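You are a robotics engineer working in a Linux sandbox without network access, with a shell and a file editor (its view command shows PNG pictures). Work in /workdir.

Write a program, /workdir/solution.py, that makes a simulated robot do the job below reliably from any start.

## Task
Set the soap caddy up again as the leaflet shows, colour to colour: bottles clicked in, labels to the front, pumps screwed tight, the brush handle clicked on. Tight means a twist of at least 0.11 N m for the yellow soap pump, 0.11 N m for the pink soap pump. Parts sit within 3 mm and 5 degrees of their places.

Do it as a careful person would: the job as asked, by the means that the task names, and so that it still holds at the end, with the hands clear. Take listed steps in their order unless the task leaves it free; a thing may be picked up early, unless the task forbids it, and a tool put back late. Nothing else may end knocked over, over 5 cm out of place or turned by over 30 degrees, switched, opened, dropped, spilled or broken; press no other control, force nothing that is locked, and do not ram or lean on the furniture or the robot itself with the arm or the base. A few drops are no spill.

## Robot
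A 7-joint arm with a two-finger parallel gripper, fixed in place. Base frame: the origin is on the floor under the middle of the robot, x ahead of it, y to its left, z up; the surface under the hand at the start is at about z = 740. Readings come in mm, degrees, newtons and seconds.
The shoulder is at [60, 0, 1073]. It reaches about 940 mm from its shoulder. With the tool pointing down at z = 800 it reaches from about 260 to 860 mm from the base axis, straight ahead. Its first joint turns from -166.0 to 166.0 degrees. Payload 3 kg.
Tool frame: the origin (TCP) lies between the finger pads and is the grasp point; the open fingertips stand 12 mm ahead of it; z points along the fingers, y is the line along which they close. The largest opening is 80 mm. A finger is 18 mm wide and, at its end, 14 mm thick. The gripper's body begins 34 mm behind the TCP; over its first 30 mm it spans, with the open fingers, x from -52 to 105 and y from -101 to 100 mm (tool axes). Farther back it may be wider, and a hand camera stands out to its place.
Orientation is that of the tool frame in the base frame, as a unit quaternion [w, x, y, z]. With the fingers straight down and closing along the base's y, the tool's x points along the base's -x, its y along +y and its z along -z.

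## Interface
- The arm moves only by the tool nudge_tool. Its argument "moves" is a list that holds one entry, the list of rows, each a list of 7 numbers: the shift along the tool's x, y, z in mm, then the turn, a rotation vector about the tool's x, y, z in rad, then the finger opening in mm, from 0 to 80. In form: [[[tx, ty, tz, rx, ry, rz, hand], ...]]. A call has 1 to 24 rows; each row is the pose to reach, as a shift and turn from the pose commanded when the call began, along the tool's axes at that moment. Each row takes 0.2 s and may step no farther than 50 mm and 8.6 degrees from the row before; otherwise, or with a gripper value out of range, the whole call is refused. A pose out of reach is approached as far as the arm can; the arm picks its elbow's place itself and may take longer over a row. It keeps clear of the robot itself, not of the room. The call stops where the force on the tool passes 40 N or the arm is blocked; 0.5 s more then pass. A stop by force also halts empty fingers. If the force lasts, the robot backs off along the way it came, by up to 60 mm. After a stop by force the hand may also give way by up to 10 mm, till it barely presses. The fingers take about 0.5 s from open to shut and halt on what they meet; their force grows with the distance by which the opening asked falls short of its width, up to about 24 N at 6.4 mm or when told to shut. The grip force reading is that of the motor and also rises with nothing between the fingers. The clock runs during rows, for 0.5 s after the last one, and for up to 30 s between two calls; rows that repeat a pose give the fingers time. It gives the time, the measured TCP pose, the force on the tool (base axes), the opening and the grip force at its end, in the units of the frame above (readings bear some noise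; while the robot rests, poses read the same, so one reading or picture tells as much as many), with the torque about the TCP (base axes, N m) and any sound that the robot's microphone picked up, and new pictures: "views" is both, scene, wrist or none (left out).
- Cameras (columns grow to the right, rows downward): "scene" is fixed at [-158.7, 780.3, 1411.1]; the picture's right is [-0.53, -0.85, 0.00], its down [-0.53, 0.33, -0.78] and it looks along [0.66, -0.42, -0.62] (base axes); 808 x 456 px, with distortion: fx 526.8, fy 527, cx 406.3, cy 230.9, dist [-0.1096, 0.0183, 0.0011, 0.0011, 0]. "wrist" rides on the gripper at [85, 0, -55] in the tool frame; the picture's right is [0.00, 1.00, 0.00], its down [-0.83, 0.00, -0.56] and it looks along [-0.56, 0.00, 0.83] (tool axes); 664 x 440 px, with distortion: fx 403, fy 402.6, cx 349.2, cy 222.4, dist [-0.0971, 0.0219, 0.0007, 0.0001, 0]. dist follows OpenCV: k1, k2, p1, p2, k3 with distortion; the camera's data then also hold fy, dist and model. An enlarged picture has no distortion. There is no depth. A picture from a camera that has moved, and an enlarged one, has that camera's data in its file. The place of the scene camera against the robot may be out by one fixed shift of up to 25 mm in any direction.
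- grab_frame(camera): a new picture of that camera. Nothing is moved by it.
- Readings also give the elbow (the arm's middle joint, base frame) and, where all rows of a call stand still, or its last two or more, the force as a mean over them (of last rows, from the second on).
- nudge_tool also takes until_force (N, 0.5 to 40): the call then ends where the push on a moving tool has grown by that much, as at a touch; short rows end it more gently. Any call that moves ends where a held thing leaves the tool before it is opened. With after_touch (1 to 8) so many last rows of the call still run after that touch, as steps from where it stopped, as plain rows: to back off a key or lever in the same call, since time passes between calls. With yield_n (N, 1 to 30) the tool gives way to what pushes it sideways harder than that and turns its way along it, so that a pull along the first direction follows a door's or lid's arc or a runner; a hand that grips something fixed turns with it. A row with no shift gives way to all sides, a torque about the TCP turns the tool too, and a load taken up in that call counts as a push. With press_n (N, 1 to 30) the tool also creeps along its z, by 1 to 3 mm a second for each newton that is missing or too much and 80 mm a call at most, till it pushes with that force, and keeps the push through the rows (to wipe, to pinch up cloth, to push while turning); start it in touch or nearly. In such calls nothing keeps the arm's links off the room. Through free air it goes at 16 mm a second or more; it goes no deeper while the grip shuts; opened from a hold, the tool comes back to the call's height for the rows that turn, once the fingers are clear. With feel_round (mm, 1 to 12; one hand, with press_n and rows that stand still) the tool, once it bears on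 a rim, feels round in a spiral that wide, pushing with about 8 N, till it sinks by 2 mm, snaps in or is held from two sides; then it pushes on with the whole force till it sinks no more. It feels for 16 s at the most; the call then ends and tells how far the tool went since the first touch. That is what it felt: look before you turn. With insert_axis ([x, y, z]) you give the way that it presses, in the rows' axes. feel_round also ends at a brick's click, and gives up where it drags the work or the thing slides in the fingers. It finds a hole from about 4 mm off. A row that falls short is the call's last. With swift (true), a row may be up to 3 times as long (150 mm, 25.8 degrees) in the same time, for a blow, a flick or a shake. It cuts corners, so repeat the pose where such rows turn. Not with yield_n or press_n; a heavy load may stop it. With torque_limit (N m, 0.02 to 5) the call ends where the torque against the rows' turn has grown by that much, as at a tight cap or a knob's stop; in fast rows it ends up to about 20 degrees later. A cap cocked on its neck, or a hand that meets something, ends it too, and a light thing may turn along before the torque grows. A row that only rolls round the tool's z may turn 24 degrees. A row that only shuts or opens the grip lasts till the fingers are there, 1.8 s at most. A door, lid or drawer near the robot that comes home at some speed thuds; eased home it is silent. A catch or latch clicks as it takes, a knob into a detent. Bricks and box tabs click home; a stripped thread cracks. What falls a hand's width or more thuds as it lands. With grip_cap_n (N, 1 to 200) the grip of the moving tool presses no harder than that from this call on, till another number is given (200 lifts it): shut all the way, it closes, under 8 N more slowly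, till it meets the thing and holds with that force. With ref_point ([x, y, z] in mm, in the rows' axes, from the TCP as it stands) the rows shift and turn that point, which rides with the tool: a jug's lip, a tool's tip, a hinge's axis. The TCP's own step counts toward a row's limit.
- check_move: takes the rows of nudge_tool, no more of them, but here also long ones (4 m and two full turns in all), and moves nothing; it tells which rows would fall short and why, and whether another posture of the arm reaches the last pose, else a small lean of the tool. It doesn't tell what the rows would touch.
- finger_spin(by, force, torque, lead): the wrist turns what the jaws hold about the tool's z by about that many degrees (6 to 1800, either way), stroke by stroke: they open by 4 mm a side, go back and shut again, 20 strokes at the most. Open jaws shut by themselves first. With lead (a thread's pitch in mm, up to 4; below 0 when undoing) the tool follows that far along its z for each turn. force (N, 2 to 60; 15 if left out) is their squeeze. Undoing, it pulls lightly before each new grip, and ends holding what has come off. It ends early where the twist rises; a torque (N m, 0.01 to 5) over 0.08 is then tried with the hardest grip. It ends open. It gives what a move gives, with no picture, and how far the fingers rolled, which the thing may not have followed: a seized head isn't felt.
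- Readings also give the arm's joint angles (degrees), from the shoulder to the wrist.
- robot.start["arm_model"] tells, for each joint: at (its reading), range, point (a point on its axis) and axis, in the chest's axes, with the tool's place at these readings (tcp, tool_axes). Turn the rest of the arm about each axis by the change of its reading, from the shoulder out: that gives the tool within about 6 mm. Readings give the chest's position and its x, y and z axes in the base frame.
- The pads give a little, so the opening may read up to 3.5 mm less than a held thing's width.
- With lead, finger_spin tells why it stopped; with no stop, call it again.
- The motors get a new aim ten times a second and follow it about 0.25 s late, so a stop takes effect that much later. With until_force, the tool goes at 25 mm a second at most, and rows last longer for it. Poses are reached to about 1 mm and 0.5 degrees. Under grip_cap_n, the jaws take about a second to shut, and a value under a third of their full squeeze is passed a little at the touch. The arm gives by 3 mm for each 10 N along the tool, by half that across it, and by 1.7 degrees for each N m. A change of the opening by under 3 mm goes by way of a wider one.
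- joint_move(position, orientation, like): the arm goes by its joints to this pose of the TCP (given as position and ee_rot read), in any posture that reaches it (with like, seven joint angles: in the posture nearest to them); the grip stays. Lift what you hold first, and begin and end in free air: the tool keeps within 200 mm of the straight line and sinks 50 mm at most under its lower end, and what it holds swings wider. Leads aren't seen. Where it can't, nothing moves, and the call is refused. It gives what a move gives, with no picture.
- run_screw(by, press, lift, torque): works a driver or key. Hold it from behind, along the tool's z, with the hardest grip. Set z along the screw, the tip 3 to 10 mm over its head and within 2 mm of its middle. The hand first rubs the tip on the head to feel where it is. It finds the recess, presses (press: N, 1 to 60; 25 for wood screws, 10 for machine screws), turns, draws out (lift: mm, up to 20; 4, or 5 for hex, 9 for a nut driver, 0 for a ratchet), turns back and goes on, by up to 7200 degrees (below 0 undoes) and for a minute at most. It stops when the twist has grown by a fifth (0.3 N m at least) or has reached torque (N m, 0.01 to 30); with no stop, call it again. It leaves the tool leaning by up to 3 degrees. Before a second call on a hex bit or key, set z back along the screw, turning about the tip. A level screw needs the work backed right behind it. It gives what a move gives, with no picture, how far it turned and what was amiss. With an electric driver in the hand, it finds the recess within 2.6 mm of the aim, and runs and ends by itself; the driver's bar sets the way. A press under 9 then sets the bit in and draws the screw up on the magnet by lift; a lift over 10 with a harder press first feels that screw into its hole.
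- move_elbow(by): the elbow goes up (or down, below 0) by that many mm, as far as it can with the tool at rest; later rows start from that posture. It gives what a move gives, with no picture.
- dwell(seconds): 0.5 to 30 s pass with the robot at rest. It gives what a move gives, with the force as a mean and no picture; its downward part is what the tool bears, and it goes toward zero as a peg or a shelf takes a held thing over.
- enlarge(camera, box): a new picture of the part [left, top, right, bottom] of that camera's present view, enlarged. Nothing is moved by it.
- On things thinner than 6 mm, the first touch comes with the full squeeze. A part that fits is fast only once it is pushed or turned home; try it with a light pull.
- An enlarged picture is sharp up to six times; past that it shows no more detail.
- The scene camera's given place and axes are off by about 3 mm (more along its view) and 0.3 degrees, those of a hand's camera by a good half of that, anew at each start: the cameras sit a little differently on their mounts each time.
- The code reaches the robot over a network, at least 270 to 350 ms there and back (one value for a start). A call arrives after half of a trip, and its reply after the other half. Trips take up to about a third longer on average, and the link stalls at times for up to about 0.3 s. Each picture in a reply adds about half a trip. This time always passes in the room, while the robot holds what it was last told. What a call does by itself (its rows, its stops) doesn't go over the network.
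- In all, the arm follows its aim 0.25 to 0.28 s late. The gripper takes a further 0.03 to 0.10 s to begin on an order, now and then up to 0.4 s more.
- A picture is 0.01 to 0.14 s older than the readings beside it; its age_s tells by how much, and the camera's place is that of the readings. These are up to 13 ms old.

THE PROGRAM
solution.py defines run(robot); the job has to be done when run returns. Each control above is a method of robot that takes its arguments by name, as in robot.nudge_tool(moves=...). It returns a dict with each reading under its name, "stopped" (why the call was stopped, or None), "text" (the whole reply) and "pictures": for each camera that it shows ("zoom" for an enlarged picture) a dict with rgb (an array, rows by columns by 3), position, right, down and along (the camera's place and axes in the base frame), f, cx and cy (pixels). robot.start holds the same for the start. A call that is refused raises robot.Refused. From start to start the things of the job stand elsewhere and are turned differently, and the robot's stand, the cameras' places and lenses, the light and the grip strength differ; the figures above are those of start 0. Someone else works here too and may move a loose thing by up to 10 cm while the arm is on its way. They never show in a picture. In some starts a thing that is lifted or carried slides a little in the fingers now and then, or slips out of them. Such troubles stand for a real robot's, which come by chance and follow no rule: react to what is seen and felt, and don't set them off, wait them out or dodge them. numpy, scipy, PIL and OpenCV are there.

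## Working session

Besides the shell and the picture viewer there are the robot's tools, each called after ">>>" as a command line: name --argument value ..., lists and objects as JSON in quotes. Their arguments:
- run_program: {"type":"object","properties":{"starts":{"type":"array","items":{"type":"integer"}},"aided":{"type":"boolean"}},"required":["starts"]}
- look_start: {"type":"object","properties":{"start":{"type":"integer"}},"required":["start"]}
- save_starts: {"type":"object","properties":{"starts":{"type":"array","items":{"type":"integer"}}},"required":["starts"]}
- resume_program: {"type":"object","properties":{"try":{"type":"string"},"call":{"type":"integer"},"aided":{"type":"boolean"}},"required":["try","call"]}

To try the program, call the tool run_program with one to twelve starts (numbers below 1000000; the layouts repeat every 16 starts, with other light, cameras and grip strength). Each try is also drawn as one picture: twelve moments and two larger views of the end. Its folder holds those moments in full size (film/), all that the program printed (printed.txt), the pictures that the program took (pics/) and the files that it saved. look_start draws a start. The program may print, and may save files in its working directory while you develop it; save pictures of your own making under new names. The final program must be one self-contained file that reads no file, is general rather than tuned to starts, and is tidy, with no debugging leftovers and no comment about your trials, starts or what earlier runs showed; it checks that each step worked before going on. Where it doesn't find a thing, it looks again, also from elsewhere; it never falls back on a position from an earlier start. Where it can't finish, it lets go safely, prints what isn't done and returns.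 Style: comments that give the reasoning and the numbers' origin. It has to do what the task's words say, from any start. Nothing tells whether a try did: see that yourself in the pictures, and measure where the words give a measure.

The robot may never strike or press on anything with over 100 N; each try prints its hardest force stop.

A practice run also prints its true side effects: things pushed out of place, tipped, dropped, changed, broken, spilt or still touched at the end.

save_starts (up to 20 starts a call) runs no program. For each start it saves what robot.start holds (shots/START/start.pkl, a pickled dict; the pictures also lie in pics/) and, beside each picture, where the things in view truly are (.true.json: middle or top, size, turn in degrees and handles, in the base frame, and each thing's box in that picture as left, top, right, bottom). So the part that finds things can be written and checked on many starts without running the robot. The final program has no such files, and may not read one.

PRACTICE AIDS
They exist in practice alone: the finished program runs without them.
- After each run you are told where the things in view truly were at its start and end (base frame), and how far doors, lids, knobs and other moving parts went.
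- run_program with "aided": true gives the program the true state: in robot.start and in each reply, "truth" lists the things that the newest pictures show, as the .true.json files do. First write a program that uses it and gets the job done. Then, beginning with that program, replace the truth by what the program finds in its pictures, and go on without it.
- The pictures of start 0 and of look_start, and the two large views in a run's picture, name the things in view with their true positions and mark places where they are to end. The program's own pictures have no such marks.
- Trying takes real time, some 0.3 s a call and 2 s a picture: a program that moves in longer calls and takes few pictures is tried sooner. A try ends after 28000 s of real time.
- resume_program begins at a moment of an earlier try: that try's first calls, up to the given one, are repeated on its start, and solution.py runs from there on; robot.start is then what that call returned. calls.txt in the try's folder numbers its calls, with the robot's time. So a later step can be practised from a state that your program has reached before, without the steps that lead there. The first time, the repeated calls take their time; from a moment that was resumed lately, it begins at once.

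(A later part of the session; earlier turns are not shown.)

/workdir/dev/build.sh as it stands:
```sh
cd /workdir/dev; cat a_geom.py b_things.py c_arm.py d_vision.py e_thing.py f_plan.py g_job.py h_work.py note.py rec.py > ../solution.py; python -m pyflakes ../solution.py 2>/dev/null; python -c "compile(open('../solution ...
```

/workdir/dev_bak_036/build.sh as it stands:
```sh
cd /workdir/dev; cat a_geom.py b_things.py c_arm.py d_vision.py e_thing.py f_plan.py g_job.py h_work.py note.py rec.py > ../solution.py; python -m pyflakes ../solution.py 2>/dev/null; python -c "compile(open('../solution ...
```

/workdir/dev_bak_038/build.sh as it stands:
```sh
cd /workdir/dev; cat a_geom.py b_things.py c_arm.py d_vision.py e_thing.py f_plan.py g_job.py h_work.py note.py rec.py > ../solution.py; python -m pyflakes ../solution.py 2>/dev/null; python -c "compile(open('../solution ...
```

View /workdir/tmp/a.png

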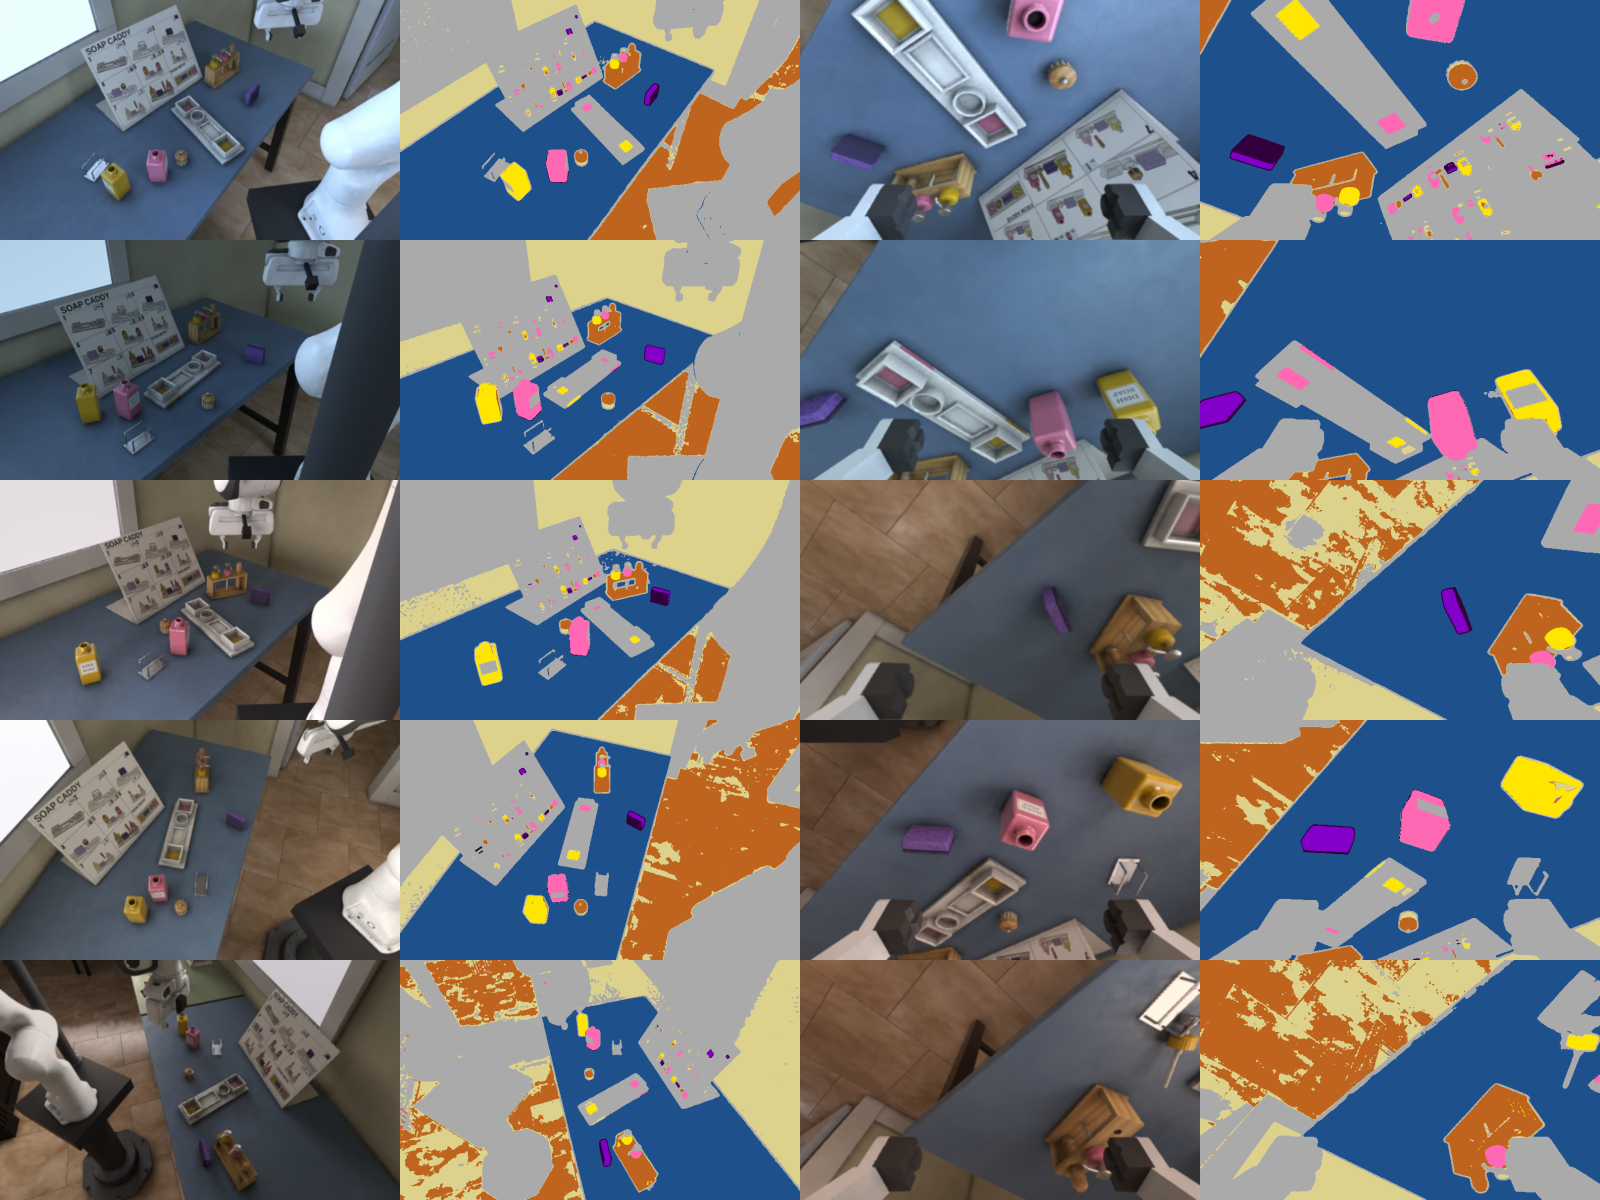

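```bash
cd /workdir; bash dev/build.sh; cat dev/h_work.py | sed -n 1,330p
```

```text
# ---------------------------------------------------------------------------
# Handling
# ---------------------------------------------------------------------------

THREAD_TURN = 893.0                            # degrees from the thread's first catch to tight: 2.5 turns, nearly
THREAD_SINK = (COLLAR_LOOSE - COLLAR_TIGHT) / THREAD_TURN
TIGHT = 0.11                                   # N m, as the task asks
AWKWARD = 10.0                                 # a plan's cost with the hand far aslant or close to things
TWIST_NOISE = 0.021                            # N m, the scatter of one reading


class Handler(Watcher):
    """Takes things, carries them and sets them down."""

    def choose(self, thing, goals=None, holds=None, ignoring=()):
        return next(self.room(thing, *ignoring).plans(thing, goals, holds), None)

    def approach(self, thing, grasp):
        """Brings the open fingers round a thing. It may have been moved while the arm was on its way, so
        there is a look from above everything and another from just before it."""
        arm, before = self.arm, grasp.pose @ shift(z=-way_out(thing, grasp))
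        self.grasp, self.sought = grasp, thing
        arm.asked, planned = spread(grasp.width), thing.pose @ before
        self.travel(above_all(planned))
        seen = thing.lifted                    # what fell has just been measured, and may lie behind something
        for near, pose in ((False, before), (True, grasp.pose)):
            views = [self.look()] + ([] if near else [self.look('scene')])
            self.review(views)
            if near or support(thing, views[:1], self.things.others(thing))[2] > 0.6:
                seen |= self.confirm(thing, views[0], mm=3 if near else 6)
            if gap(planned, thing.pose @ before)[0] > 5:
                raise Trouble('the %s has shifted' % thing.name)
            if near and not seen or arm.creep(thing.pose @ pose):
                thing.forget()
                raise Trouble('something is in the way of the fingers or the view at the ' + thing.name)
        arm.settle(thing.pose @ grasp.pose)

    def close_on(self, thing, grasp):
        """The pads give by up to 3.5 mm."""
        self.arm.grip(0.0)
        thing.lifted = self.arm.width > 1
        if not grasp.width - 5 < self.arm.width < grasp.width + 2.5:
            raise Trouble('the fingers closed to %.0f mm on the %s' % (self.arm.width, thing.name))

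    def take(self, thing, grasp):
        arm = self.arm
        self.approach(thing, grasp)
        self.held, self.origin = thing, thing.pose
        thing.seated = thing.fast = False
        if not thing.lifted:
            thing.home = thing.pose
        self.in_hand = inverse(arm.pose) @ thing.pose
        self.close_on(thing, grasp)
        for rider in self.things.riders(thing):
            rider.forget()
        lying = inverse(arm.pose) @ thing.pose     # the pads have pushed it into their middle
        self.in_hand = shift(y=-(lying @ grasp.pose)[1, 3]) @ lying
        arm.reach(raised(arm.pose, self.room().headroom(thing, thing.pose)), step=10)
        self.look_in_hand()

    def look_in_hand(self, again=False):
        """Measures how the thing lies in the hand now. Between flat pads it can slide, and turn about the
        line along which they close, but hardly move otherwise. If it is plainly not where it was, it is sought
        by its colours, and lower down and swung over, where its weight would take it. One picture tells
        little of distance, so such a pose has to fit much better to be believed; when the thing has missed
        its place, the scene camera is asked as well."""
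        thing, arm, views = self.held, self.arm, [self.look(camera) for camera in ('wrist', 'scene')[:1 + again]]
        if not self.gripping():
            raise Trouble('the %s is not in the fingers' % thing.name)
        others, expected, sliding = self.things.others(thing), thing.pose, np.array([1, 0.5, 1, 0.2, 1, 0.2])

        def fitted(pose):
            thing.pose = pose
            fit({thing: leeway(2, 2, sliding)}, views, others, frame=arm.pose, reaches=(3, 2, 1.2, 0.7, 0.4, 0.3))
            return np.prod(support(thing, views, others)[:2]), thing.pose

        quality, pose = fitted(expected)
        note('first', quality)
        if quality < 0.64 or again:
            evidence, free = Evidence(thing, views, others, None), np.floor(sliding)
            twists = evidence.random.normal(size=(1500, 6)) * leeway(8, 15, free)
            guesses = [evidence.climb(arm.pose @ twisted(twists) @ self.in_hand, free, 4, axes=arm.pose[:3, :3])[0]]
            guesses += [raised(arm.pose @ turn(Y, by) @ self.in_hand, -down)
                        for by in (0, 9, -9, 18, -18) for down in (0, 5, 10, 15)]
            kept = max(quality, 0.45) + (0.04 if again else 0.2), pose if quality > 0.4 else expected
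            pose = max([kept, *map(fitted, guesses)], key=lambda pair: pair[0])[1]
        thing.pose, self.in_hand = pose, inverse(arm.pose) @ pose
        note('in hand', thing.name, quality, twist_of(inverse(arm.pose) @ thing.pose @ inverse(expected) @ arm.pose) * [1, 1, 1, 57, 57, 57])
        return views[0]

    def gripping(self):
        return self.arm.width > max(1, self.grasp.width - 8)

    def track(self, base, view):
        """Measures a thing that may have been nudged, and gives its move, which what stands in it shares.
        A part in the caddy is never more than a millimetre or two from its place, however often it is nudged."""
        things, others, before = self.things, self.things.others(base), base.pose
        if support(base, [view], others)[2] < 0.15:
            return np.eye(4)
        if base is not things.caddy:
            base.pose = shift(*(things.place_of(base) - before)[:2, 3] / 2) @ before
        self.refine(base, [view], STANDING, mm=3.5 if base is things.caddy else 1.0)
        moved = base.pose @ inverse(before)
        note('track', base.name, base.pose[:2, 3] - before[:2, 3], gap(before, base.pose)[1])
        for rider in things.riders(base):
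            if rider is not self.held:
                rider.pose = moved @ rider.pose
        return moved

    def put(self, goal, bases=(), click=False):
        """Lowers the held thing into a pose, by feel for the last part. bases are the loose things that
        receive it, the lowest first, which are measured once more from close by."""
        thing, arm = self.held, self.arm
        hover = self.room().headroom(thing, goal)
        self.travel(raised(goal, hover) @ inverse(self.in_hand))
        for again in (False, True, True):
            view = self.look_in_hand(again)
            self.review([view])
            for base in bases:
                middle, moved = base.middle, self.track(base, view)
                goal = (moved if base is bases[0] else shift(*(base.middle - middle))) @ goal
            tool = goal @ inverse(self.in_hand)
            arm.reach(raised(tool, hover), step=10)
            arm.heard = []
            if hover > 18:
                arm.creep(raised(tool, 12))
            if self.seat(goal, click):
                thing.pose, thing.seated, thing.fast = goal, bool(bases), click
                return self.let_go()
            arm.reach(raised(arm.pose, tool[2, 3] + hover - arm.pose[2, 3]), step=8)
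        raise Trouble('the %s does not go into its place' % thing.name)

    def seat(self, goal, click):
        """Presses the held thing home and tells whether it is there. A catch takes 3 to 6 N to snap."""
        thing, arm = self.held, self.arm

        def on_rim():
            high = (arm.pose @ self.in_hand - goal)[2, 3]
            note('seat', thing.name, 'high', high, (arm.pose @ self.in_hand - goal)[:2, 3], arm.reading['force'], arm.heard)
            return high > thing.depth / 2 and not (click and arm.snapped)

        if lowest(thing.shape, goal) < TABLE + 1:  # on the bare table there is no rim to miss
            arm.creep(raised(goal, -4) @ inverse(self.in_hand), step=2)
            return True
        arm.press(6 if click else 4)
        if on_rim():                           # or so it seems, if it has slid down in the fingers
            self.look_in_hand(again=True)
            if on_rim():
                arm.press(8, feel_round=3)
        for force in (11, 16):
            if click and not arm.snapped and not on_rim():
                arm.press(force, rows=8)
        return arm.snapped if click else not on_rim()

    def let_go(self):
        """Opens, draws the fingers back off the thing, and looks where it has come to rest."""
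        thing, arm = self.held, self.arm
        back = way_out(thing, Grasp(inverse(self.in_hand), self.grasp.width, 0))
        arm.grip(spread(self.grasp.width))
        self.held, thing.views = None, []
        arm.reach(arm.pose @ shift(z=-back), step=15)
        thing.fast = thing.fast and arm.snapped
        self.confirm(thing, self.look(), mm=3)

    def free_spots(self, thing):
        """A few free places on the table, in easy reach and not far from a thing."""
        spots, shoulder = self.table.points[::8, ::8][self.table.seen[::8, ::8]], self.kinematics.shoulder
        size = max(50, thing.shape.radius - 10)
        spots = spots[self.table.holds(spots, size + 40) & (np.abs(np.hypot(*(spots - shoulder).T[:2]) - 580) < 130)]
        free = self.room(thing).space(spots, TABLE)
        far = np.abs(np.linalg.norm(spots - thing.middle, axis=1) - 100)
        return [spots[k] for k in np.argsort(far / 8 - np.minimum(free, 2.8 * size))[:4] if free[k] > size + 15]

    def resting_places(self, thing, tilt):
        """Where a thing may wait at some tilt: on the table, or a pump upright in the stand or loosely on its
        bottle. One that is to lie has its top point across the arm, from where the wrist can stand it up."""
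        things = self.things
        if tilt or thing.height == TABLE:
            tipped = turn(Y, -tilt) @ turn(Z, -heading(thing.pose[2, :3]) if thing.tilt < 165 else 0)
            yaws = (-120, -90, -60, 60, 90, 120) if tilt == thing.tilt else range(0, 360, 30)
            return [resting(thing.shape, turn(Z, heading(spot - self.kinematics.shoulder) + yaw) @ tipped, spot)
                    for spot in self.free_spots(thing) for yaw in yaws]
        if not thing.spouted:
            return []
        bottle = things.bottles[thing.colour]
        around = self.room(thing, things.stand, bottle)
        places = things.hangs(thing) + ([raised(bottle.pose, COLLAR_LOOSE)] if bottle.fast else [])
        return [place @ S for place in places for S in turns(24) if around.clearance(thing.shape, [place @ S]) > 3]

    def set_aside(self, thing):
        """Puts a thing where it is easier to take, and as near upright as can well be: what is upside down is
        first turned on its side. The more often it has been moved, the more it counts to get it upright. Tells
        whether there was a way to."""
        options = []
        for tilt in [0] + [60, 90] * int(thing.tilt > 115) + [thing.tilt] * (not thing.upright):
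            goals = self.resting_places(thing, tilt)
            plan = goals and self.choose(thing, goals)
            if plan:
                options.append((plan.cost + AWKWARD * tilt / 140 * (1 + 2 * thing.set_aside), plan))
        if options:
            plan = min(options, key=lambda option: option[0])[1]
            thing.set_aside += 1
            note('aside', thing.name, np.array([p.cost for _, p in options]), plan.goal[:3, 3], angle(plan.goal[:3, 2], Z), plan.grasp.width)
            self.take(thing, plan.grasp)
            self.put(plan.goal)
        return bool(options)

    def know(self, thing):
        """Makes sure of a thing's pose and of which way it faces. Where the sides that the camera can get at
        don't tell, the thing is moved to a free place."""
        if not (self.study(thing) or thing in self.things.loose() and self.set_aside(thing) and self.study(thing)):
            raise Trouble('it does not show which way the %s faces' % thing.name)

    def make_room(self, thing, movable, goals=None, cost=np.inf):
        """Sets aside the first of some things without which a thing could be taken at less than a cost."""
        for other in movable:
            plan = self.choose(thing, goals, ignoring=[other, *self.things.riders(other)])
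            if plan and plan.cost < cost and self.set_aside(other):
                return True
        return False

    def bring(self, thing, goals, bases=(), click=False):
        """Takes a thing to one of the goal poses. If no one grasp serves well at both ends, a loose part that is
        in the way is moved first, or the thing itself is set down and taken anew. For a thing that has fallen
        right beside it, even the stand is moved."""
        things = self.things
        self.know(thing)
        plan = self.choose(thing, goals)
        cost, loose = plan.cost if plan else np.inf, things.loose(thing, *bases)
        if cost > AWKWARD:
            if self.make_room(thing, loose, goals, cost - AWKWARD / 2) \
                    or not (plan and thing.upright) and self.set_aside(thing):
                plan = self.choose(thing, goals)
            elif not plan and not thing.upright:
                self.make_room(thing, loose + things.others(thing, things.leaflet, things.caddy, *things.parts))
        if not plan:
            raise Trouble('there is no way yet to take the %s to its place' % thing.name)
        note('plan', thing.name, plan.cost, 'tilt', np.degrees(yaw_and_tilt(plan.grasp.pose)[1]), plan.grasp.pose[:3, 3])
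        self.take(thing, plan.grasp)
        self.put(plan.goal, bases, click)

    def put_back(self):
        """Sets the held thing down where it came from, or else on a free place of the table, or at the last
        where it is. What has missed the stand's narrow hole once isn't tried there again."""
        arm, thing = self.arm, self.held
        thing.pose = arm.pose @ self.in_hand
        for goal in [self.origin] + [resting(thing.shape, thing.pose, spot) for spot in self.free_spots(thing)] + [None]:
            if not self.held or not self.gripping():
                return
            try:
                if goal is None:
                    arm.creep(raised(arm.pose, TABLE - lowest(thing.shape, arm.pose @ self.in_hand)))
                else:
                    arm.creep(raised(arm.pose, self.room().headroom(thing, arm.pose @ self.in_hand) + 20))
                    self.put(goal)
            except Trouble as trouble:
                print('putting the %s back: %s' % (thing.name, trouble))

    def free_hand(self):
        """After trouble: lets go safely, and takes the hand up above everything."""
        arm = self.arm
        if self.held:
            self.put_back()
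        if self.held:
            self.held.pose = arm.pose @ self.in_hand
            self.held.forget()
            self.held = None
        if arm.asked == 0:
            arm.grip(spread(arm.width))
        if lowest(hand(OPEN), arm.pose) < ABOVE_ALL - 5:
            arm.move(arm.pose @ shift(z=-40), step=10)
            arm.move(above_all(arm.pose), step=25)
        arm.grip(OPEN)


# ---------------------------------------------------------------------------
# The job
# ---------------------------------------------------------------------------

Step = collections.namedtuple('Step', 'name done do')


class Job(Handler):
    def __init__(self, robot):
        super().__init__(robot)
        self.threads = [THREAD_TURN] * 2       # and then each turning that made a pump tight
        self.turned = {}                       # degrees, for each pump that sits on its bottle's thread
        self.astray = set()                    # pumps that are to come off again
        self.facing = set()                    # pumps that were seen to face the front once they were tight
        self.pressed = {}                      # for each bottle, the pops heard until it was last pressed home
        self.inspected, self.failures = False, collections.Counter()

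    @property
    def thread(self):
        """Now and then a thread catches some degrees late, so a single measurement mustn't count."""
        return np.median(self.threads)

    def set_in(self, thing, base=None, click=False):
        """A part that goes on or into another loose part is centred on where that one really is."""
        things = self.things
        goal, bases = things.place_of(thing), [things.caddy]
        if base:
            goal = shift(*((base.middle - apply(things.place_of(base), base.shape.middle)) * [1, 1, 0])) @ goal
            bases.append(base)
        # A rack that leans stays so between the pads. On the table it comes to stand level, and is easy to see.
        if thing is things.rack and things.caddy.covers(thing.middle):
            for part in filter(lambda part: thing.covers(part.middle), (things.sponge, thing)):
                self.set_aside(part)
        self.bring(thing, goal @ thing.same, bases, click)
        if not click:                          # with no catch to be heard, only pictures tell that it sits well
            first = self.look_at(thing)
            self.measure(thing, [first, self.look_at(thing, [first])])

    def measure(self, part, views):
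        """Measures a part at its place, free to be off in any way. One that seems to be off is looked at from up
        to two more sides before that is believed."""
        things, closer = self.things, []
        start = shift(*(things.place_of(part) - part.pose)[:3, 3]) @ part.pose

        def fitted(pose):
            part.pose = pose
            for _ in range(1 if pose is start else 2):
                fit({part: leeway(1.5, 2, TUMBLED)}, part.views, things.others(part))
            return self.borne_out(part, part.views) + 0.03 * things.in_place(part), part.pose

        while True:
            part.views = views + closer
            found = [fitted(pose) for pose in [start] + things.askew(part)]
```

>>> run_program --starts '[86,1047,1016,1060,1055,1059,1053,1017]' --aided true

```text
start 86: the program ran to its end; ended at 949 s after 432 calls; force stops 0; side effects: none; picture: runs/045_start86/film.png
truly, at the start (base frame, mm): soap caddy middle [560.0, 293.0, 760.0], turned 60.0 degrees; sponge rack middle [449.0, 567.0, 763.0], turned 118.0 degrees; scouring sponge middle [631.0, 57.0, 768.0], turned 130.0 degrees; brush head middle [404.0, 352.0, 763.0], turned 95.0 degrees; dish soap bottle middle [226.0, 604.0, 796.0], turned -55.0 degrees; yellow soap pump middle [683.0, 103.0, 811.0], turned -34.0 degrees; hand soap bottle middle [327.0, 536.0, 796.0], turned -10.0 degrees; pink soap pump middle [728.0, 73.0, 811.0], turned -34.0 degrees; brush handle middle [779.0, 50.0, 806.0], turned -34.0 degrees
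truly, at the end (base frame, mm): soap caddy middle [560.0, 292.0, 760.0], turned 60.0 degrees; sponge rack middle [545.0, 264.0, 777.0], turned 60.0 degrees; scouring sponge middle [546.0, 264.0, 786.0], turned 60.0 degrees; brush head middle [584.0, 334.0, 777.0], turned 89.0 degrees; dish soap bottle middle [504.0, 194.0, 810.0], turned 59.0 degrees; yellow soap pump middle [513.0, 189.0, 841.0], turned 60.0 degrees; hand soap bottle middle [616.0, 390.0, 810.0], turned 61.0 degrees; pink soap pump middle [625.0, 385.0, 841.0], turned 60.0 degrees; brush handle middle [584.0, 334.0, 848.0], turned -2.0 degrees
The caddy is set up.
calls 432 cpu 108

start 1047: the program ran to its end; ended at 1006 s after 453 calls; force stops 0; side effects: none; picture: runs/045_start1047/film.png
truly, at the start (base frame, mm): soap caddy middle [531.0, 301.0, 760.0], turned -26.0 degrees; sponge rack middle [501.0, 105.0, 763.0], turned -28.0 degrees; scouring sponge middle [846.0, 161.0, 768.0], turned -171.0 degrees; brush head middle [364.0, 602.0, 763.0], turned 0.0 degrees; dish soap bottle middle [286.0, 427.0, 796.0], turned -6.0 degrees; yellow soap pump middle [573.0, 134.0, 772.0], turned 84.0 degrees; hand soap bottle middle [401.0, 480.0, 796.0], turned 79.0 degrees; pink soap pump middle [733.0, 19.0, 811.0], turned -26.0 degrees; brush handle middle [787.0, 5.0, 806.0], turned -26.0 degrees; drying stand middle [737.0, 29.0, 781.0], turned -26.0 degrees
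truly, at the end (base frame, mm): soap caddy middle [532.0, 300.0, 760.0], turned -26.0 degrees; sponge rack middle [504.0, 315.0, 777.0], turned -26.0 degrees; scouring sponge middle [505.0, 314.0, 786.0], turned -26.0 degrees; brush head middle [575.0, 278.0, 777.0], turned -16.0 degrees; dish soap bottle middle [430.0, 350.0, 810.0], turned -28.0 degrees; yellow soap pump middle [426.0, 341.0, 841.0], turned -26.0 degrees; hand soap bottle middle [633.0, 250.0, 810.0], turned -25.0 degrees; pink soap pump middle [629.0, 241.0, 841.0], turned -24.0 degrees; brush handle middle [575.0, 278.0, 848.0], turned 4.0 degrees; leaflet middle [711.0, 525.0, 873.0], turned -43.0 degrees
The caddy is set up.
calls 453 cpu 149

start 1016: the program ran to its end; ended at 946 s after 443 calls; force stops 0; side effects: none; picture: runs/045_start1016/film.png
truly, at the start (base frame, mm): soap caddy middle [536.0, 285.0, 760.0], turned -42.0 degrees; sponge rack middle [431.0, 622.0, 763.0], turned -3.0 degrees; scouring sponge middle [325.0, 257.0, 768.0], turned -95.0 degrees; brush head middle [590.0, 389.0, 763.0], turned 98.0 degrees; dish soap bottle middle [215.0, 566.0, 796.0], turned 164.0 degrees; yellow soap pump middle [762.0, 212.0, 811.0], turned -71.0 degrees; hand soap bottle middle [272.0, 412.0, 796.0], turned -113.0 degrees; pink soap pump middle [780.0, 160.0, 811.0], turned -71.0 degrees; brush handle middle [808.0, 112.0, 806.0], turned -71.0 degrees
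truly, at the end (base frame, mm): soap caddy middle [536.0, 284.0, 760.0], turned -42.0 degrees; sponge rack middle [513.0, 306.0, 777.0], turned -42.0 degrees; scouring sponge middle [513.0, 305.0, 786.0], turned -42.0 degrees; brush head middle [573.0, 250.0, 777.0], turned 67.0 degrees; dish soap bottle middle [452.0, 360.0, 810.0], turned -41.0 degrees; yellow soap pump middle [446.0, 352.0, 841.0], turned -38.0 degrees; hand soap bottle middle [620.0, 209.0, 810.0], turned -43.0 degrees; pink soap pump middle [613.0, 201.0, 841.0], turned -43.0 degrees; brush handle middle [573.0, 250.0, 848.0], turned -56.0 degrees
The caddy is set up.
calls 443 cpu 111

start 1060: the program ran to its end; ended at 1006 s after 469 calls; force stops 0; side effects: none; picture: runs/045_start1060/film.png
truly, at the start (base frame, mm): soap caddy middle [452.0, 476.0, 760.0], turned -97.0 degrees; sponge rack middle [192.0, 563.0, 763.0], turned 74.0 degrees; scouring sponge middle [608.0, 196.0, 768.0], turned 24.0 degrees; brush head middle [157.0, 685.0, 763.0], turned -61.0 degrees; dish soap bottle middle [302.0, 837.0, 796.0], turned 83.0 degrees; yellow soap pump middle [620.0, 340.0, 811.0], turned -13.0 degrees; hand soap bottle middle [389.0, 736.0, 796.0], turned -150.0 degrees; pink soap pump middle [674.0, 328.0, 811.0], turned -13.0 degrees; brush handle middle [729.0, 326.0, 806.0], turned -13.0 degrees; drying stand middle [676.0, 338.0, 781.0], turned -13.0 degrees
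truly, at the end (base frame, mm): soap caddy middle [452.0, 476.0, 760.0], turned -97.0 degrees; sponge rack middle [456.0, 506.0, 777.0], turned 84.0 degrees; scouring sponge middle [457.0, 506.0, 786.0], turned -96.0 degrees; brush head middle [447.0, 426.0, 777.0], turned -96.0 degrees; dish soap bottle middle [465.0, 588.0, 810.0], turned -99.0 degrees; yellow soap pump middle [455.0, 589.0, 841.0], turned -97.0 degrees; hand soap bottle middle [439.0, 363.0, 810.0], turned -99.0 degrees; pink soap pump middle [429.0, 365.0, 841.0], turned -99.0 degrees; brush handle middle [447.0, 426.0, 848.0], turned 7.0 degrees; drying stand middle [676.0, 338.0, 781.0], turned -13.0 degrees; leaflet middle [704.0, 719.0, 873.0], turned -44.0 degrees
The caddy is set up.
calls 469 cpu 114

start 1055: the program ran to its end; ended at 946 s after 437 calls; force stops 0; side effects: none; picture: runs/045_start1055/film.png
truly, at the start (base frame, mm): soap caddy middle [492.0, 341.0, 760.0], turned -39.0 degrees; sponge rack middle [214.0, 457.0, 763.0], turned -44.0 degrees; scouring sponge middle [608.0, 72.0, 768.0], turned -120.0 degrees; brush head middle [359.0, 263.0, 763.0], turned -164.0 degrees; dish soap bottle middle [313.0, 618.0, 796.0], turned -166.0 degrees; yellow soap pump middle [773.0, 288.0, 811.0], turned -39.0 degrees; hand soap bottle middle [327.0, 507.0, 796.0], turned -30.0 degrees; pink soap pump middle [815.0, 253.0, 811.0], turned -39.0 degrees; brush handle middle [864.0, 226.0, 806.0], turned -39.0 degrees
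truly, at the end (base frame, mm): soap caddy middle [491.0, 340.0, 760.0], turned -39.0 degrees; sponge rack middle [467.0, 360.0, 777.0], turned -39.0 degrees; scouring sponge middle [467.0, 360.0, 786.0], turned -39.0 degrees; brush head middle [530.0, 308.0, 777.0], turned -165.0 degrees; dish soap bottle middle [403.0, 411.0, 810.0], turned -41.0 degrees; yellow soap pump middle [396.0, 404.0, 841.0], turned -44.0 degrees; hand soap bottle middle [579.0, 270.0, 810.0], turned -38.0 degrees; pink soap pump middle [573.0, 262.0, 841.0], turned -37.0 degrees; brush handle middle [530.0, 308.0, 848.0], turned -36.0 degrees; leaflet middle [613.0, 558.0, 873.0], turned -40.0 degrees
pink pump on its bottle: there is no clear way for the hand
pink pump on its bottle: there is no clear way for the hand
The caddy is set up.
calls 437 cpu 119

start 1059: the program ran to its end; ended at 1809 s after 826 calls; force stops 0; side effects: ss handle on the floor; picture: runs/045_start1059/film.png
truly, at the start (base frame, mm): soap caddy middle [414.0, 318.0, 760.0], turned 30.0 degrees; sponge rack middle [292.0, 698.0, 763.0], turned 146.0 degrees; scouring sponge middle [541.0, 111.0, 768.0], turned 138.0 degrees; brush head middle [293.0, 418.0, 763.0], turned -149.0 degrees; dish soap bottle middle [212.0, 619.0, 796.0], turned -135.0 degrees; yellow soap pump middle [661.0, 239.0, 811.0], turned -51.0 degrees; hand soap bottle middle [249.0, 494.0, 796.0], turned -10.0 degrees; pink soap pump middle [695.0, 196.0, 811.0], turned -51.0 degrees; brush handle middle [738.0, 160.0, 806.0], turned -51.0 degrees; drying stand middle [703.0, 203.0, 781.0], turned -51.0 degrees
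truly, at the end (base frame, mm): soap caddy middle [415.0, 318.0, 760.0], turned 30.0 degrees; sponge rack middle [388.0, 302.0, 777.0], turned -150.0 degrees; scouring sponge middle [387.0, 302.0, 786.0], turned 31.0 degrees; brush head middle [459.0, 343.0, 777.0], turned -108.0 degrees; dish soap bottle middle [317.0, 261.0, 810.0], turned 31.0 degrees; yellow soap pump middle [323.0, 252.0, 841.0], turned 32.0 degrees; hand soap bottle middle [512.0, 375.0, 810.0], turned 29.0 degrees; pink soap pump middle [517.0, 366.0, 841.0], turned 31.0 degrees; brush handle middle [965.0, -623.0, 12.0], turned -161.0 degrees; drying stand middle [622.0, 283.0, 781.0], turned -57.0 degrees; leaflet middle [647.0, 515.0, 873.0], turned -52.0 degrees
brush handle clicked in place: the thing slipped out of the fingers
brush handle found: the brush handle is not to be found
brush handle found: the brush handle is not to be found
brush handle found: the brush handle is not to be found
brush handle found: the brush handle is not to be found
brush handle clicked in place: moved: brush handle
brush handle found: the brush handle is not to be found
brush handle clicked in place: there is no way yet to take the brush handle to its place
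brush handle clicked in place: there is no way yet to take the brush handle to its place
brush handle clicked in place: there is no way yet to take the brush handle to its place
brush handle clicked in place: there is no way yet to take the brush handle to its place
brush handle clicked in place: there is no way yet to take the brush handle to its place
brush handle clicked in place: there is no way yet to take the brush handle to its place
brush handle clicked in place: there is no way yet to take the brush handle to its place
Not done: brush handle clicked in place, the result checked
calls 826 cpu 394

start 1053: the program ran to its end; ended at 988 s after 447 calls; force stops 0; side effects: none; picture: runs/045_start1053/film.png
truly, at the start (base frame, mm): soap caddy middle [447.0, 355.0, 760.0], turned -139.0 degrees; sponge rack middle [59.0, 546.0, 763.0], turned 66.0 degrees; scouring sponge middle [429.0, 133.0, 768.0], turned -72.0 degrees; brush head middle [119.0, 439.0, 763.0], turned 91.0 degrees; dish soap bottle middle [390.0, 627.0, 796.0], turned -65.0 degrees; yellow soap pump middle [635.0, 320.0, 811.0], turned -72.0 degrees; hand soap bottle middle [438.0, 520.0, 796.0], turned 114.0 degrees; pink soap pump middle [653.0, 267.0, 811.0], turned -72.0 degrees; brush handle middle [680.0, 218.0, 806.0], turned -72.0 degrees
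truly, at the end (base frame, mm): soap caddy middle [447.0, 355.0, 760.0], turned -139.0 degrees; sponge rack middle [471.0, 375.0, 777.0], turned 41.0 degrees; scouring sponge middle [470.0, 375.0, 786.0], turned -138.0 degrees; brush head middle [409.0, 321.0, 777.0], turned 69.0 degrees; dish soap bottle middle [532.0, 429.0, 810.0], turned -139.0 degrees; yellow soap pump middle [525.0, 437.0, 841.0], turned -137.0 degrees; hand soap bottle middle [362.0, 281.0, 810.0], turned -140.0 degrees; pink soap pump middle [355.0, 288.0, 841.0], turned -138.0 degrees; brush handle middle [409.0, 321.0, 848.0], turned -44.0 degrees
brush head in place: the brush head is not where it was
The caddy is set up.
calls 447 cpu 118

start 1017: the program ran to its end; ended at 1063 s after 496 calls; force stops 0; side effects: none; picture: runs/045_start1017/film.png
truly, at the start (base frame, mm): soap caddy middle [607.0, 467.0, 760.0], turned -35.0 degrees; sponge rack middle [367.0, 482.0, 763.0], turned 149.0 degrees; scouring sponge middle [541.0, 241.0, 768.0], turned 29.0 degrees; brush head middle [322.0, 582.0, 763.0], turned 85.0 degrees; dish soap bottle middle [368.0, 718.0, 796.0], turned 61.0 degrees; yellow soap pump middle [788.0, 266.0, 811.0], turned -26.0 degrees; hand soap bottle middle [403.0, 629.0, 796.0], turned -111.0 degrees; pink soap pump middle [837.0, 242.0, 811.0], turned -26.0 degrees; brush handle middle [891.0, 227.0, 806.0], turned -26.0 degrees
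truly, at the end (base frame, mm): soap caddy middle [607.0, 467.0, 760.0], turned -35.0 degrees; sponge rack middle [583.0, 485.0, 777.0], turned 145.0 degrees; scouring sponge middle [584.0, 484.0, 786.0], turned -35.0 degrees; brush head middle [648.0, 438.0, 777.0], turned -2.0 degrees; dish soap bottle middle [515.0, 532.0, 810.0], turned -37.0 degrees; yellow soap pump middle [508.0, 524.0, 841.0], turned -38.0 degrees; hand soap bottle middle [700.0, 402.0, 810.0], turned -37.0 degrees; pink soap pump middle [694.0, 393.0, 841.0], turned -34.0 degrees; brush handle middle [648.0, 438.0, 848.0], turned -6.0 degrees
rack in place: the rack is not where it was
brush handle clicked in place: the thing slipped out of the fingers
The caddy is set up.
calls 496 cpu 127
```

```bash
cd /workdir; sed -n 330,600p dev/h_work.py
```

```text
            found = [fitted(pose) for pose in [start] + things.askew(part)]
            quality, part.pose = max(found, key=lambda pair: pair[0])
            note('measure', part.name, part.off(things.place_of(part)), quality, [round(q, 2) for q, _ in found])
            if things.in_place(part) or len(closer) == 2:
                break
            closer.append(self.look_at(part, part.views[-2:]))
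        if quality < 0.45:
            part.forget()
            raise Trouble('the %s does not show in its place' % part.name)
        if things.in_place(part):
            self.set_level(part)

    @staticmethod
    def sits_on(pump, bottle):
        if pump.pose is None or bottle.pose is None:
            return False
        x, y, z = apply(inverse(bottle.pose), pump.pose[:3, 3])
        return np.hypot(x, y) < 5 and abs(z - COLLAR_LOOSE) < 12

    def started(self, pump, bottle):
        return self.sits_on(pump, bottle) and pump in self.turned and pump not in self.astray

    def start_pump(self, pump, bottle):
        """The thread catches wherever the pump is set on, so the spout starts as far round from the front as
        the thread will turn it. A pump that is on already is undone first."""
        for _ in range(14):
            if not self.sits_on(pump, bottle) or self.turned.get(pump, 0) <= 0:
                break
            self.stroke(pump, bottle, -20 - self.turned[pump])
            sunk = self.read_thread(pump, bottle)
            if sunk > max(0, self.turned[pump]) + 180:
                self.turned[pump] = sunk
        else:
            raise Trouble('the %s does not come off' % pump.name)
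        self.turned.pop(pump, None)
        self.astray.discard(pump)
        self.facing.discard(pump)
        self.bring(pump, [bottle.pose @ shift(z=COLLAR_LOOSE) @ turn(Z, self.thread)], [self.things.caddy, bottle])
        self.turned[pump] = 0.0

    def read_thread(self, pump, bottle):
        """Measures a pump on its bottle, and tells by its height how many degrees it has gone down the thread.
        Which way it faces is known better from the wrist's turning than from so close a view."""
        view, way = self.look(), pump.pose[:3, :3]
        for base in (self.things.caddy, bottle):
            self.track(base, view)
        self.confirm(pump, view, mm=3)
        self.refine(pump, [view], np.array([0.3, 0.3, 1, 0.1, 0.1, 0]))
        pump.pose[:3, :3] = way
        note('thread', self.turned[pump], (bottle.pose[2, 3] + COLLAR_LOOSE - pump.pose[2, 3]) / THREAD_SINK, heading(pump.pose[:3, 0]), heading(bottle.pose[:3, 0]))
        return (bottle.pose[2, 3] + COLLAR_LOOSE - pump.pose[2, 3]) / THREAD_SINK

    def plan_stroke(self, pump, wanted):
        """The grasp, clear of the spout and along the pump's axis, from which the wrist turns farthest."""
        room, options = self.room(pump), []
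        steps = np.copysign(np.arange(0, min(300, abs(wanted) + 15), 15), wanted)
        low, high = self.kinematics.limits[:, 6]
        for yaw in (90, 270, 65, 115, 245, 295):
            grasp = grasps((0, 0, 17.5), 34, [yaw], leans=[0], backs=[0])[0]
            tools = pump.pose @ grasp.pose @ np.array([turn(Z, by) for by in steps])
            (q,), (spare,) = self.kinematics.solve(tools[:1])
            if spare > 5 and room.visit(tools[0], grasp, 55, 3) < np.inf:
                free = [low + 12 < q[6] + by < high - 12 and room.clearance(hand(spread(34)), [tool]) > 5
                        for by, tool in zip(steps, tools)]
                options.append((min(abs(wanted), 15 * ((free + [False]).index(False) - 1)), grasp))
        by, grasp = max(options, key=lambda option: option[0], default=(0, None))
        if by <= 0:
            raise Trouble('there is no room to turn the ' + pump.name)
        return grasp, np.copysign(by, wanted)

    def stroke(self, pump, bottle, wanted):
        """Takes a pump by its collar and turns it along its thread by as much of so many degrees as the wrist
        allows. Tells whether it came to be tight."""
        self.know(pump)
        arm, pump.fast = self.arm, False
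        self.pressed.pop(bottle, None)
        sunk = THREAD_SINK * np.clip(self.turned[pump], 0, THREAD_TURN)
        pump.pose = shift(*bottle.pose[:3, 3]) @ shift(z=COLLAR_LOOSE - sunk) @ turn(Z, heading(pump.pose[:3, 0]))
        grasp, by = self.plan_stroke(pump, wanted)
        tool, arm.asked = pump.pose @ grasp.pose, spread(grasp.width)
        self.travel(above_all(tool))
        if arm.creep(tool):
            pump.forget()
            raise Trouble('the fingers touched the ' + pump.name)
        arm.settle(tool)
        self.close_on(pump, grasp)
        start, stopped, count = arm.pose, False, self.turned[pump]
        if by < 0:
            self.roll(-6, 1.5)
            self.roll(by + 6, 10)
        else:                                  # a stop comes a quarter of a second late: short rows near the end
            ends = np.clip(self.thread + np.array([-np.inf, -120, -12, 12, np.inf]) - count, 0, by)
            stopped = any(map(self.roll, np.diff(ends), (10, 4, 1, 4)))
        rolled = wrap(heading(start[:3, 0]) - heading(arm.pose[:3, 0]) - by / 2) + by / 2
        self.turned[pump] += rolled
        pump.pose, pump.views = pump.pose @ turn(Z, -rolled) @ shift(z=-THREAD_SINK * rolled), []
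        note('stroke', by, self.turned[pump], stopped, arm.reading['force'], arm.reading['wrist_torque'], arm.heard)
        tight = stopped and self.tighten()
        arm.grip(spread(grasp.width))
        arm.reach(above_all(arm.aim), step=25)
        return tight

    def roll(self, by, step):
        """Turns clockwise, seen from above, and sinks with the thread; tells whether the twist rose."""
        while abs(by) > 0.1:
            part = np.clip(by, -24 * step, 24 * step)
            rows = min(24, int(np.ceil(abs(part) / step)))
            twists = np.arange(1, rows + 1)[:, None] / rows * [0, 0, part * THREAD_SINK, 0, 0, np.radians(part)]
            if self.arm.nudge(twists, **({'torque_limit': TIGHT + TWIST_NOISE} if by > 0 else {})):
                return True
            by -= part
        return False

    def tighten(self):
        """Goes on in steps of 0.6 degrees, each worth up to 0.2 N m, till the twist is enough beyond doubt.
        The pads may slip at little more than is asked; then it takes the mean of many readings to tell."""
        felt = []
        for _ in range(24):
            self.arm.nudge([[0, 0, 0, 0, 0, np.radians(0.6)]] * 2)
            felt.append(self.arm.twist)
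            counts = np.arange(1, len(felt) + 1)
            if (np.cumsum(felt[::-1]) / counts > TIGHT + 4 * TWIST_NOISE / np.sqrt(counts)).any():
                note('tighten', np.array(felt))
                return True
        note('not tight', np.array(felt))
        return False

    def screw(self, pump, bottle):
        """Turns the pump down stroke by stroke till it is tight. It has to come off again if it doesn't sink
        with its turning, or jams on the way."""
        for _ in range(12):
            tight = self.stroke(pump, bottle, max(60, self.thread + 30 - self.turned[pump]))
            sunk, turned = self.read_thread(pump, bottle), self.turned[pump]
            # One picture tells the height to 3 mm, or a whole turn; the wrist's count is the finer check.
            if sunk < min(turned, THREAD_TURN) - 450 or tight and turned < THREAD_TURN - 90:
                self.astray.add(pump)
                raise Trouble('the %s does not follow its thread' % pump.name)
            if tight:
                pump.fast = True
                return self.threads.append(turned)
        raise Trouble('the %s does not get tight' % pump.name)

    @staticmethod
    def spout_off(pump, bottle):
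        return wrap(heading(pump.pose[:3, 0]) - heading(bottle.pose[:3, 0]))

    def check_spout(self, pump, bottle):
        """Looks from two sides, and at need from two more, where the tight pump's spout has come to stand. If it
        is astray, the pump has to be started anew."""
        views = []
        for _ in range(2):
            for _ in range(2):
                views.append(self.look_at(pump, views))
            self.review(views)
            pump.views = views
            self.refine(bottle, views, STANDING, mm=1.5)
            for _ in range(2):                 # the colours find the spout to 2 degrees, its edges to one
                self.tell_way(pump)
                self.refine(pump, views, mm=3)
            short = self.spout_off(pump, bottle)
            note('tight', short, self.thread)
            if abs(short) < 3.5:
                return self.facing.add(pump)
        self.astray.add(pump)
        raise Trouble('the spout is %.0f degrees off' % short)

    def click_again(self, bottle, pump):
        """Handling a pump makes its bottle's catch pop open, so the bottle is taken from the side, under the
        pump, and pressed home again. A catch that still holds stays silent. The pads also square the bottle up,
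        to within a degree; its play in the socket takes up a part of what the spout is off."""
        arm = self.arm
        holds = [g for z, cost in ((78, 0), (68, 0.5), (84, 1)) for g in grasps(
            (0, 0, z), 54, range(0, 360, 90), cost, leans=(38, -38, 46, -46, 54, -54, 62, -62), backs=(14, 20, 26))]
        plan = self.choose(bottle, holds=holds)
        if not plan:
            raise Trouble('there is no way to press the ' + bottle.name)
        note('side', plan.cost, np.degrees(yaw_and_tilt(plan.grasp.pose)[1]), plan.grasp.pose[:3, 3])
        self.approach(bottle, plan.grasp)
        share = np.clip(self.spout_off(pump, bottle) / 3, -1.5, 1.5)
        square = self.things.place_of(bottle) @ turn(Z, 1 - share) @ inverse(bottle.pose)
        arm.reach(square @ arm.aim)
        arm.heard = []
        self.close_on(bottle, plan.grasp)
        for force in (7, 12, 17):
            if not arm.snapped:
                arm.press(force, rows=8)
                note('again', force, arm.reading['force'], arm.heard)
        arm.grip(spread(plan.grasp.width))
        arm.reach(arm.pose @ shift(z=-way_out(bottle, plan.grasp)), step=10)
        if arm.snapped or not arm.heard:
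            self.pressed[bottle] = arm.pops
        for thing in (bottle, pump):
            thing.pose, thing.views = square @ thing.pose, []
        self.review([self.look()])

    def inspect(self):
        """Measures the finished caddy from three sides."""
        things, views = self.things, []
        for _ in range(3):
            views.append(self.look_at(things.caddy, views, distance=400, above=45))
        self.review(views)
        self.refine(things.caddy, views)
        for part in things.parts:
            self.measure(part, views)
        self.inspected = True

    def steps(self):
        """Looking comes first, then the leaflet's order."""
        things, at, partial = self.things, self.things.in_place, functools.partial
        pairs, stand = list(zip(things.pumps.values(), things.bottles.values())), things.stand

        def placing(thing, done, base=None, click=False):
            return Step('%s %s' % (thing.name, 'clicked in place' if click else 'in place'), done,
                        partial(self.set_in, thing, base, click))

        def found(thing):                      # the job can be done without the leaflet and the stand
            spare = thing in (things.leaflet, stand) and self.failures[thing.name + ' found'] > 1
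            return spare or thing.pose is not None and (thing.way_known or not thing.spouted)

        steps = [Step('the table looked over', lambda: self.calibrated, self.look_round)]
        steps += [Step(thing.name + ' found', partial(found, thing), partial(self.know, thing)) for thing in things.all]
        steps += [placing(thing, lambda t=thing: at(t) and (t.seated or t is not things.rack), base)
                  for thing, base in ((things.rack, None), (things.sponge, things.rack), (things.head, None))]
        steps += [placing(bottle, lambda p=pump, b=bottle: at(b) and (b.fast or self.sits_on(p, b)), click=True)
                  for pump, bottle in pairs]
        for pump, bottle in pairs:
            steps += [Step(pump.name + ' on its bottle', partial(self.started, pump, bottle),
                           partial(self.start_pump, pump, bottle)),
                      Step(pump.name + ' tight', lambda p=pump: p.fast, partial(self.screw, pump, bottle)),
                      Step(pump.name + ' facing the front', lambda p=pump: p in self.facing,
                           partial(self.check_spout, pump, bottle))]
        steps += [Step(bottle.name + ' still clicked in', lambda b=bottle: self.pressed.get(b) == self.arm.pops,
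                       partial(self.click_again, bottle, pump)) for pump, bottle in pairs]
        steps.append(placing(things.handle, lambda: at(things.handle) and things.handle.fast, things.head, True))
        return steps + [
            Step(stand.name + ' back in its place', lambda: stand.home is None or stand.near(stand.home, 25, 12),
                 lambda: self.bring(stand, stand.home @ stand.same)),
            Step('the result checked', lambda: self.inspected, self.inspect)]

    def work(self):
        """Always does the first step that isn't done, so that what comes undone is made good. It gives up
        when a step has failed nine times, and tells which steps are left."""
        steps = self.steps()
        for _ in range(100):
            step = next((step for step in steps if not step.done()), None)
            if step is None or self.failures[step.name] == 9:
                break
            self.inspected, self.sought = False, None
            try:
                step.do()
            except (Trouble, self.robot.Refused) as trouble:
                print('%s: %s' % (step.name, trouble))
                if self.sought and self.failures[step.name]:
                    self.sought.spoilt.append(self.grasp)
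                self.free_hand()
            self.failures[step.name] += not step.done()
            note('done', step.name, step.done())
        self.free_hand()
        return [step.name for step in steps if not step.done()]


def run(robot):
    missing = Job(robot).work()
    print('Not done: ' + ', '.join(missing) if missing else 'The caddy is set up.')
```

```bash
cd /workdir; tail -n 45 runs/045_start1055/notes.txt | cut -c1-170
```

```text
[325] track caddy [-0.0, 0.09] 0.08
[325] track pink bottle [-0.22, -0.24] 0.73
[325] thread 495.30 433.49 -1.08 -39.45
[331] stroke 180.00 675.21 False [1.5, -0.2, 0.4] [0.06, -0.15, -0.02] ['pop']
[334] track caddy [-0.46, -0.15] 0.21
[334] track pink bottle [-0.42, -0.54] 0.37
[334] thread 675.21 675.61 179.01 -38.87
[341] stroke 180.00 854.89 False [1.9, 1.3, -0.1] [0.13, -0.14, 0.0] ['pop']
[344] track caddy [0.47, 0.18] 0.09
[344] track pink bottle [0.04, 0.22] 0.13
[344] thread 854.89 759.83 -0.67 -39.10
[352] stroke 68.11 890.84 True [1.0, 0.3, -0.9] [-0.01, -0.01, 0.01] ['pop']
[361] tighten [0.04, 0.1, 0.12, 0.16, 0.09, 0.14, 0.15, 0.14, 0.22]
[364] track caddy [1.61, -1.29] 0.18
[364] track pink bottle [-0.2, 2.25] 1.02
[364] thread 890.84 911.70 -36.63 -40.29
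[364] done pink pump tight True
[372] way pink pump 1.59
[372] way pink pump 1.71
[372] tight 1.60 893.00
[372] done pink pump facing the front True
[372] side 3.98 [0.0, 38.0] [0.0, 16.01, 98.49]
[386] done yellow bottle still clicked in True
[386] side 4.14 [0.0, 38.0] [0.0, 16.01, 98.49]
[399] done pink bottle still clicked in True
[399] way brush handle inf
[399] plan brush handle 2.42 tilt [0.0, -20.0] [0.0, 0.0, 97.0]
[410] first 0.81
[410] in hand brush handle 0.81 [-0.16, 0.56, -0.21, 0.05, -0.53, -0.02]
[417] first 0.80
[417] in hand brush handle 0.80 [-0.77, 0.13, 0.36, 0.04, -0.16, -0.01]
[417] track caddy [-0.27, 0.89] 0.62
[417] track brush head [-0.12, -0.31] 0.01
[420] seat brush handle high 0.38 [-0.01, 0.12] [0.7, 0.0, 5.5] ['snap']
[423] done brush handle clicked in place True
[436] measure yellow bottle [0.59, 1.01] 0.97 [np.float64(0.97)]
[436] measure pink bottle [1.11, 0.99] 0.97 [np.float64(0.97)]
[436] measure sponge [0.91, 0.83] 0.93 [np.float64(0.93)]
[436] measure yellow pump [0.41, 1.25] 0.88 [np.float64(0.88)]
[436] measure pink pump [0.49, 1.19] 0.88 [np.float64(0.88)]
[436] measure brush handle [0.58, 0.22] 0.84 [np.float64(0.84)]
[436] measure brush head [1.81, 0.31] 0.97 [np.float64(0.97)]
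[436] measure rack [1.26, 3.13] 0.89 [np.float64(0.84), np.float64(0.89), np.float64(0.63), np.float64(0.89), np.float64(0.77), np.float64(0.7), np.float64(0.64), np.floa
[436] done the result checked True
[437] PRINT The caddy is set up.
```

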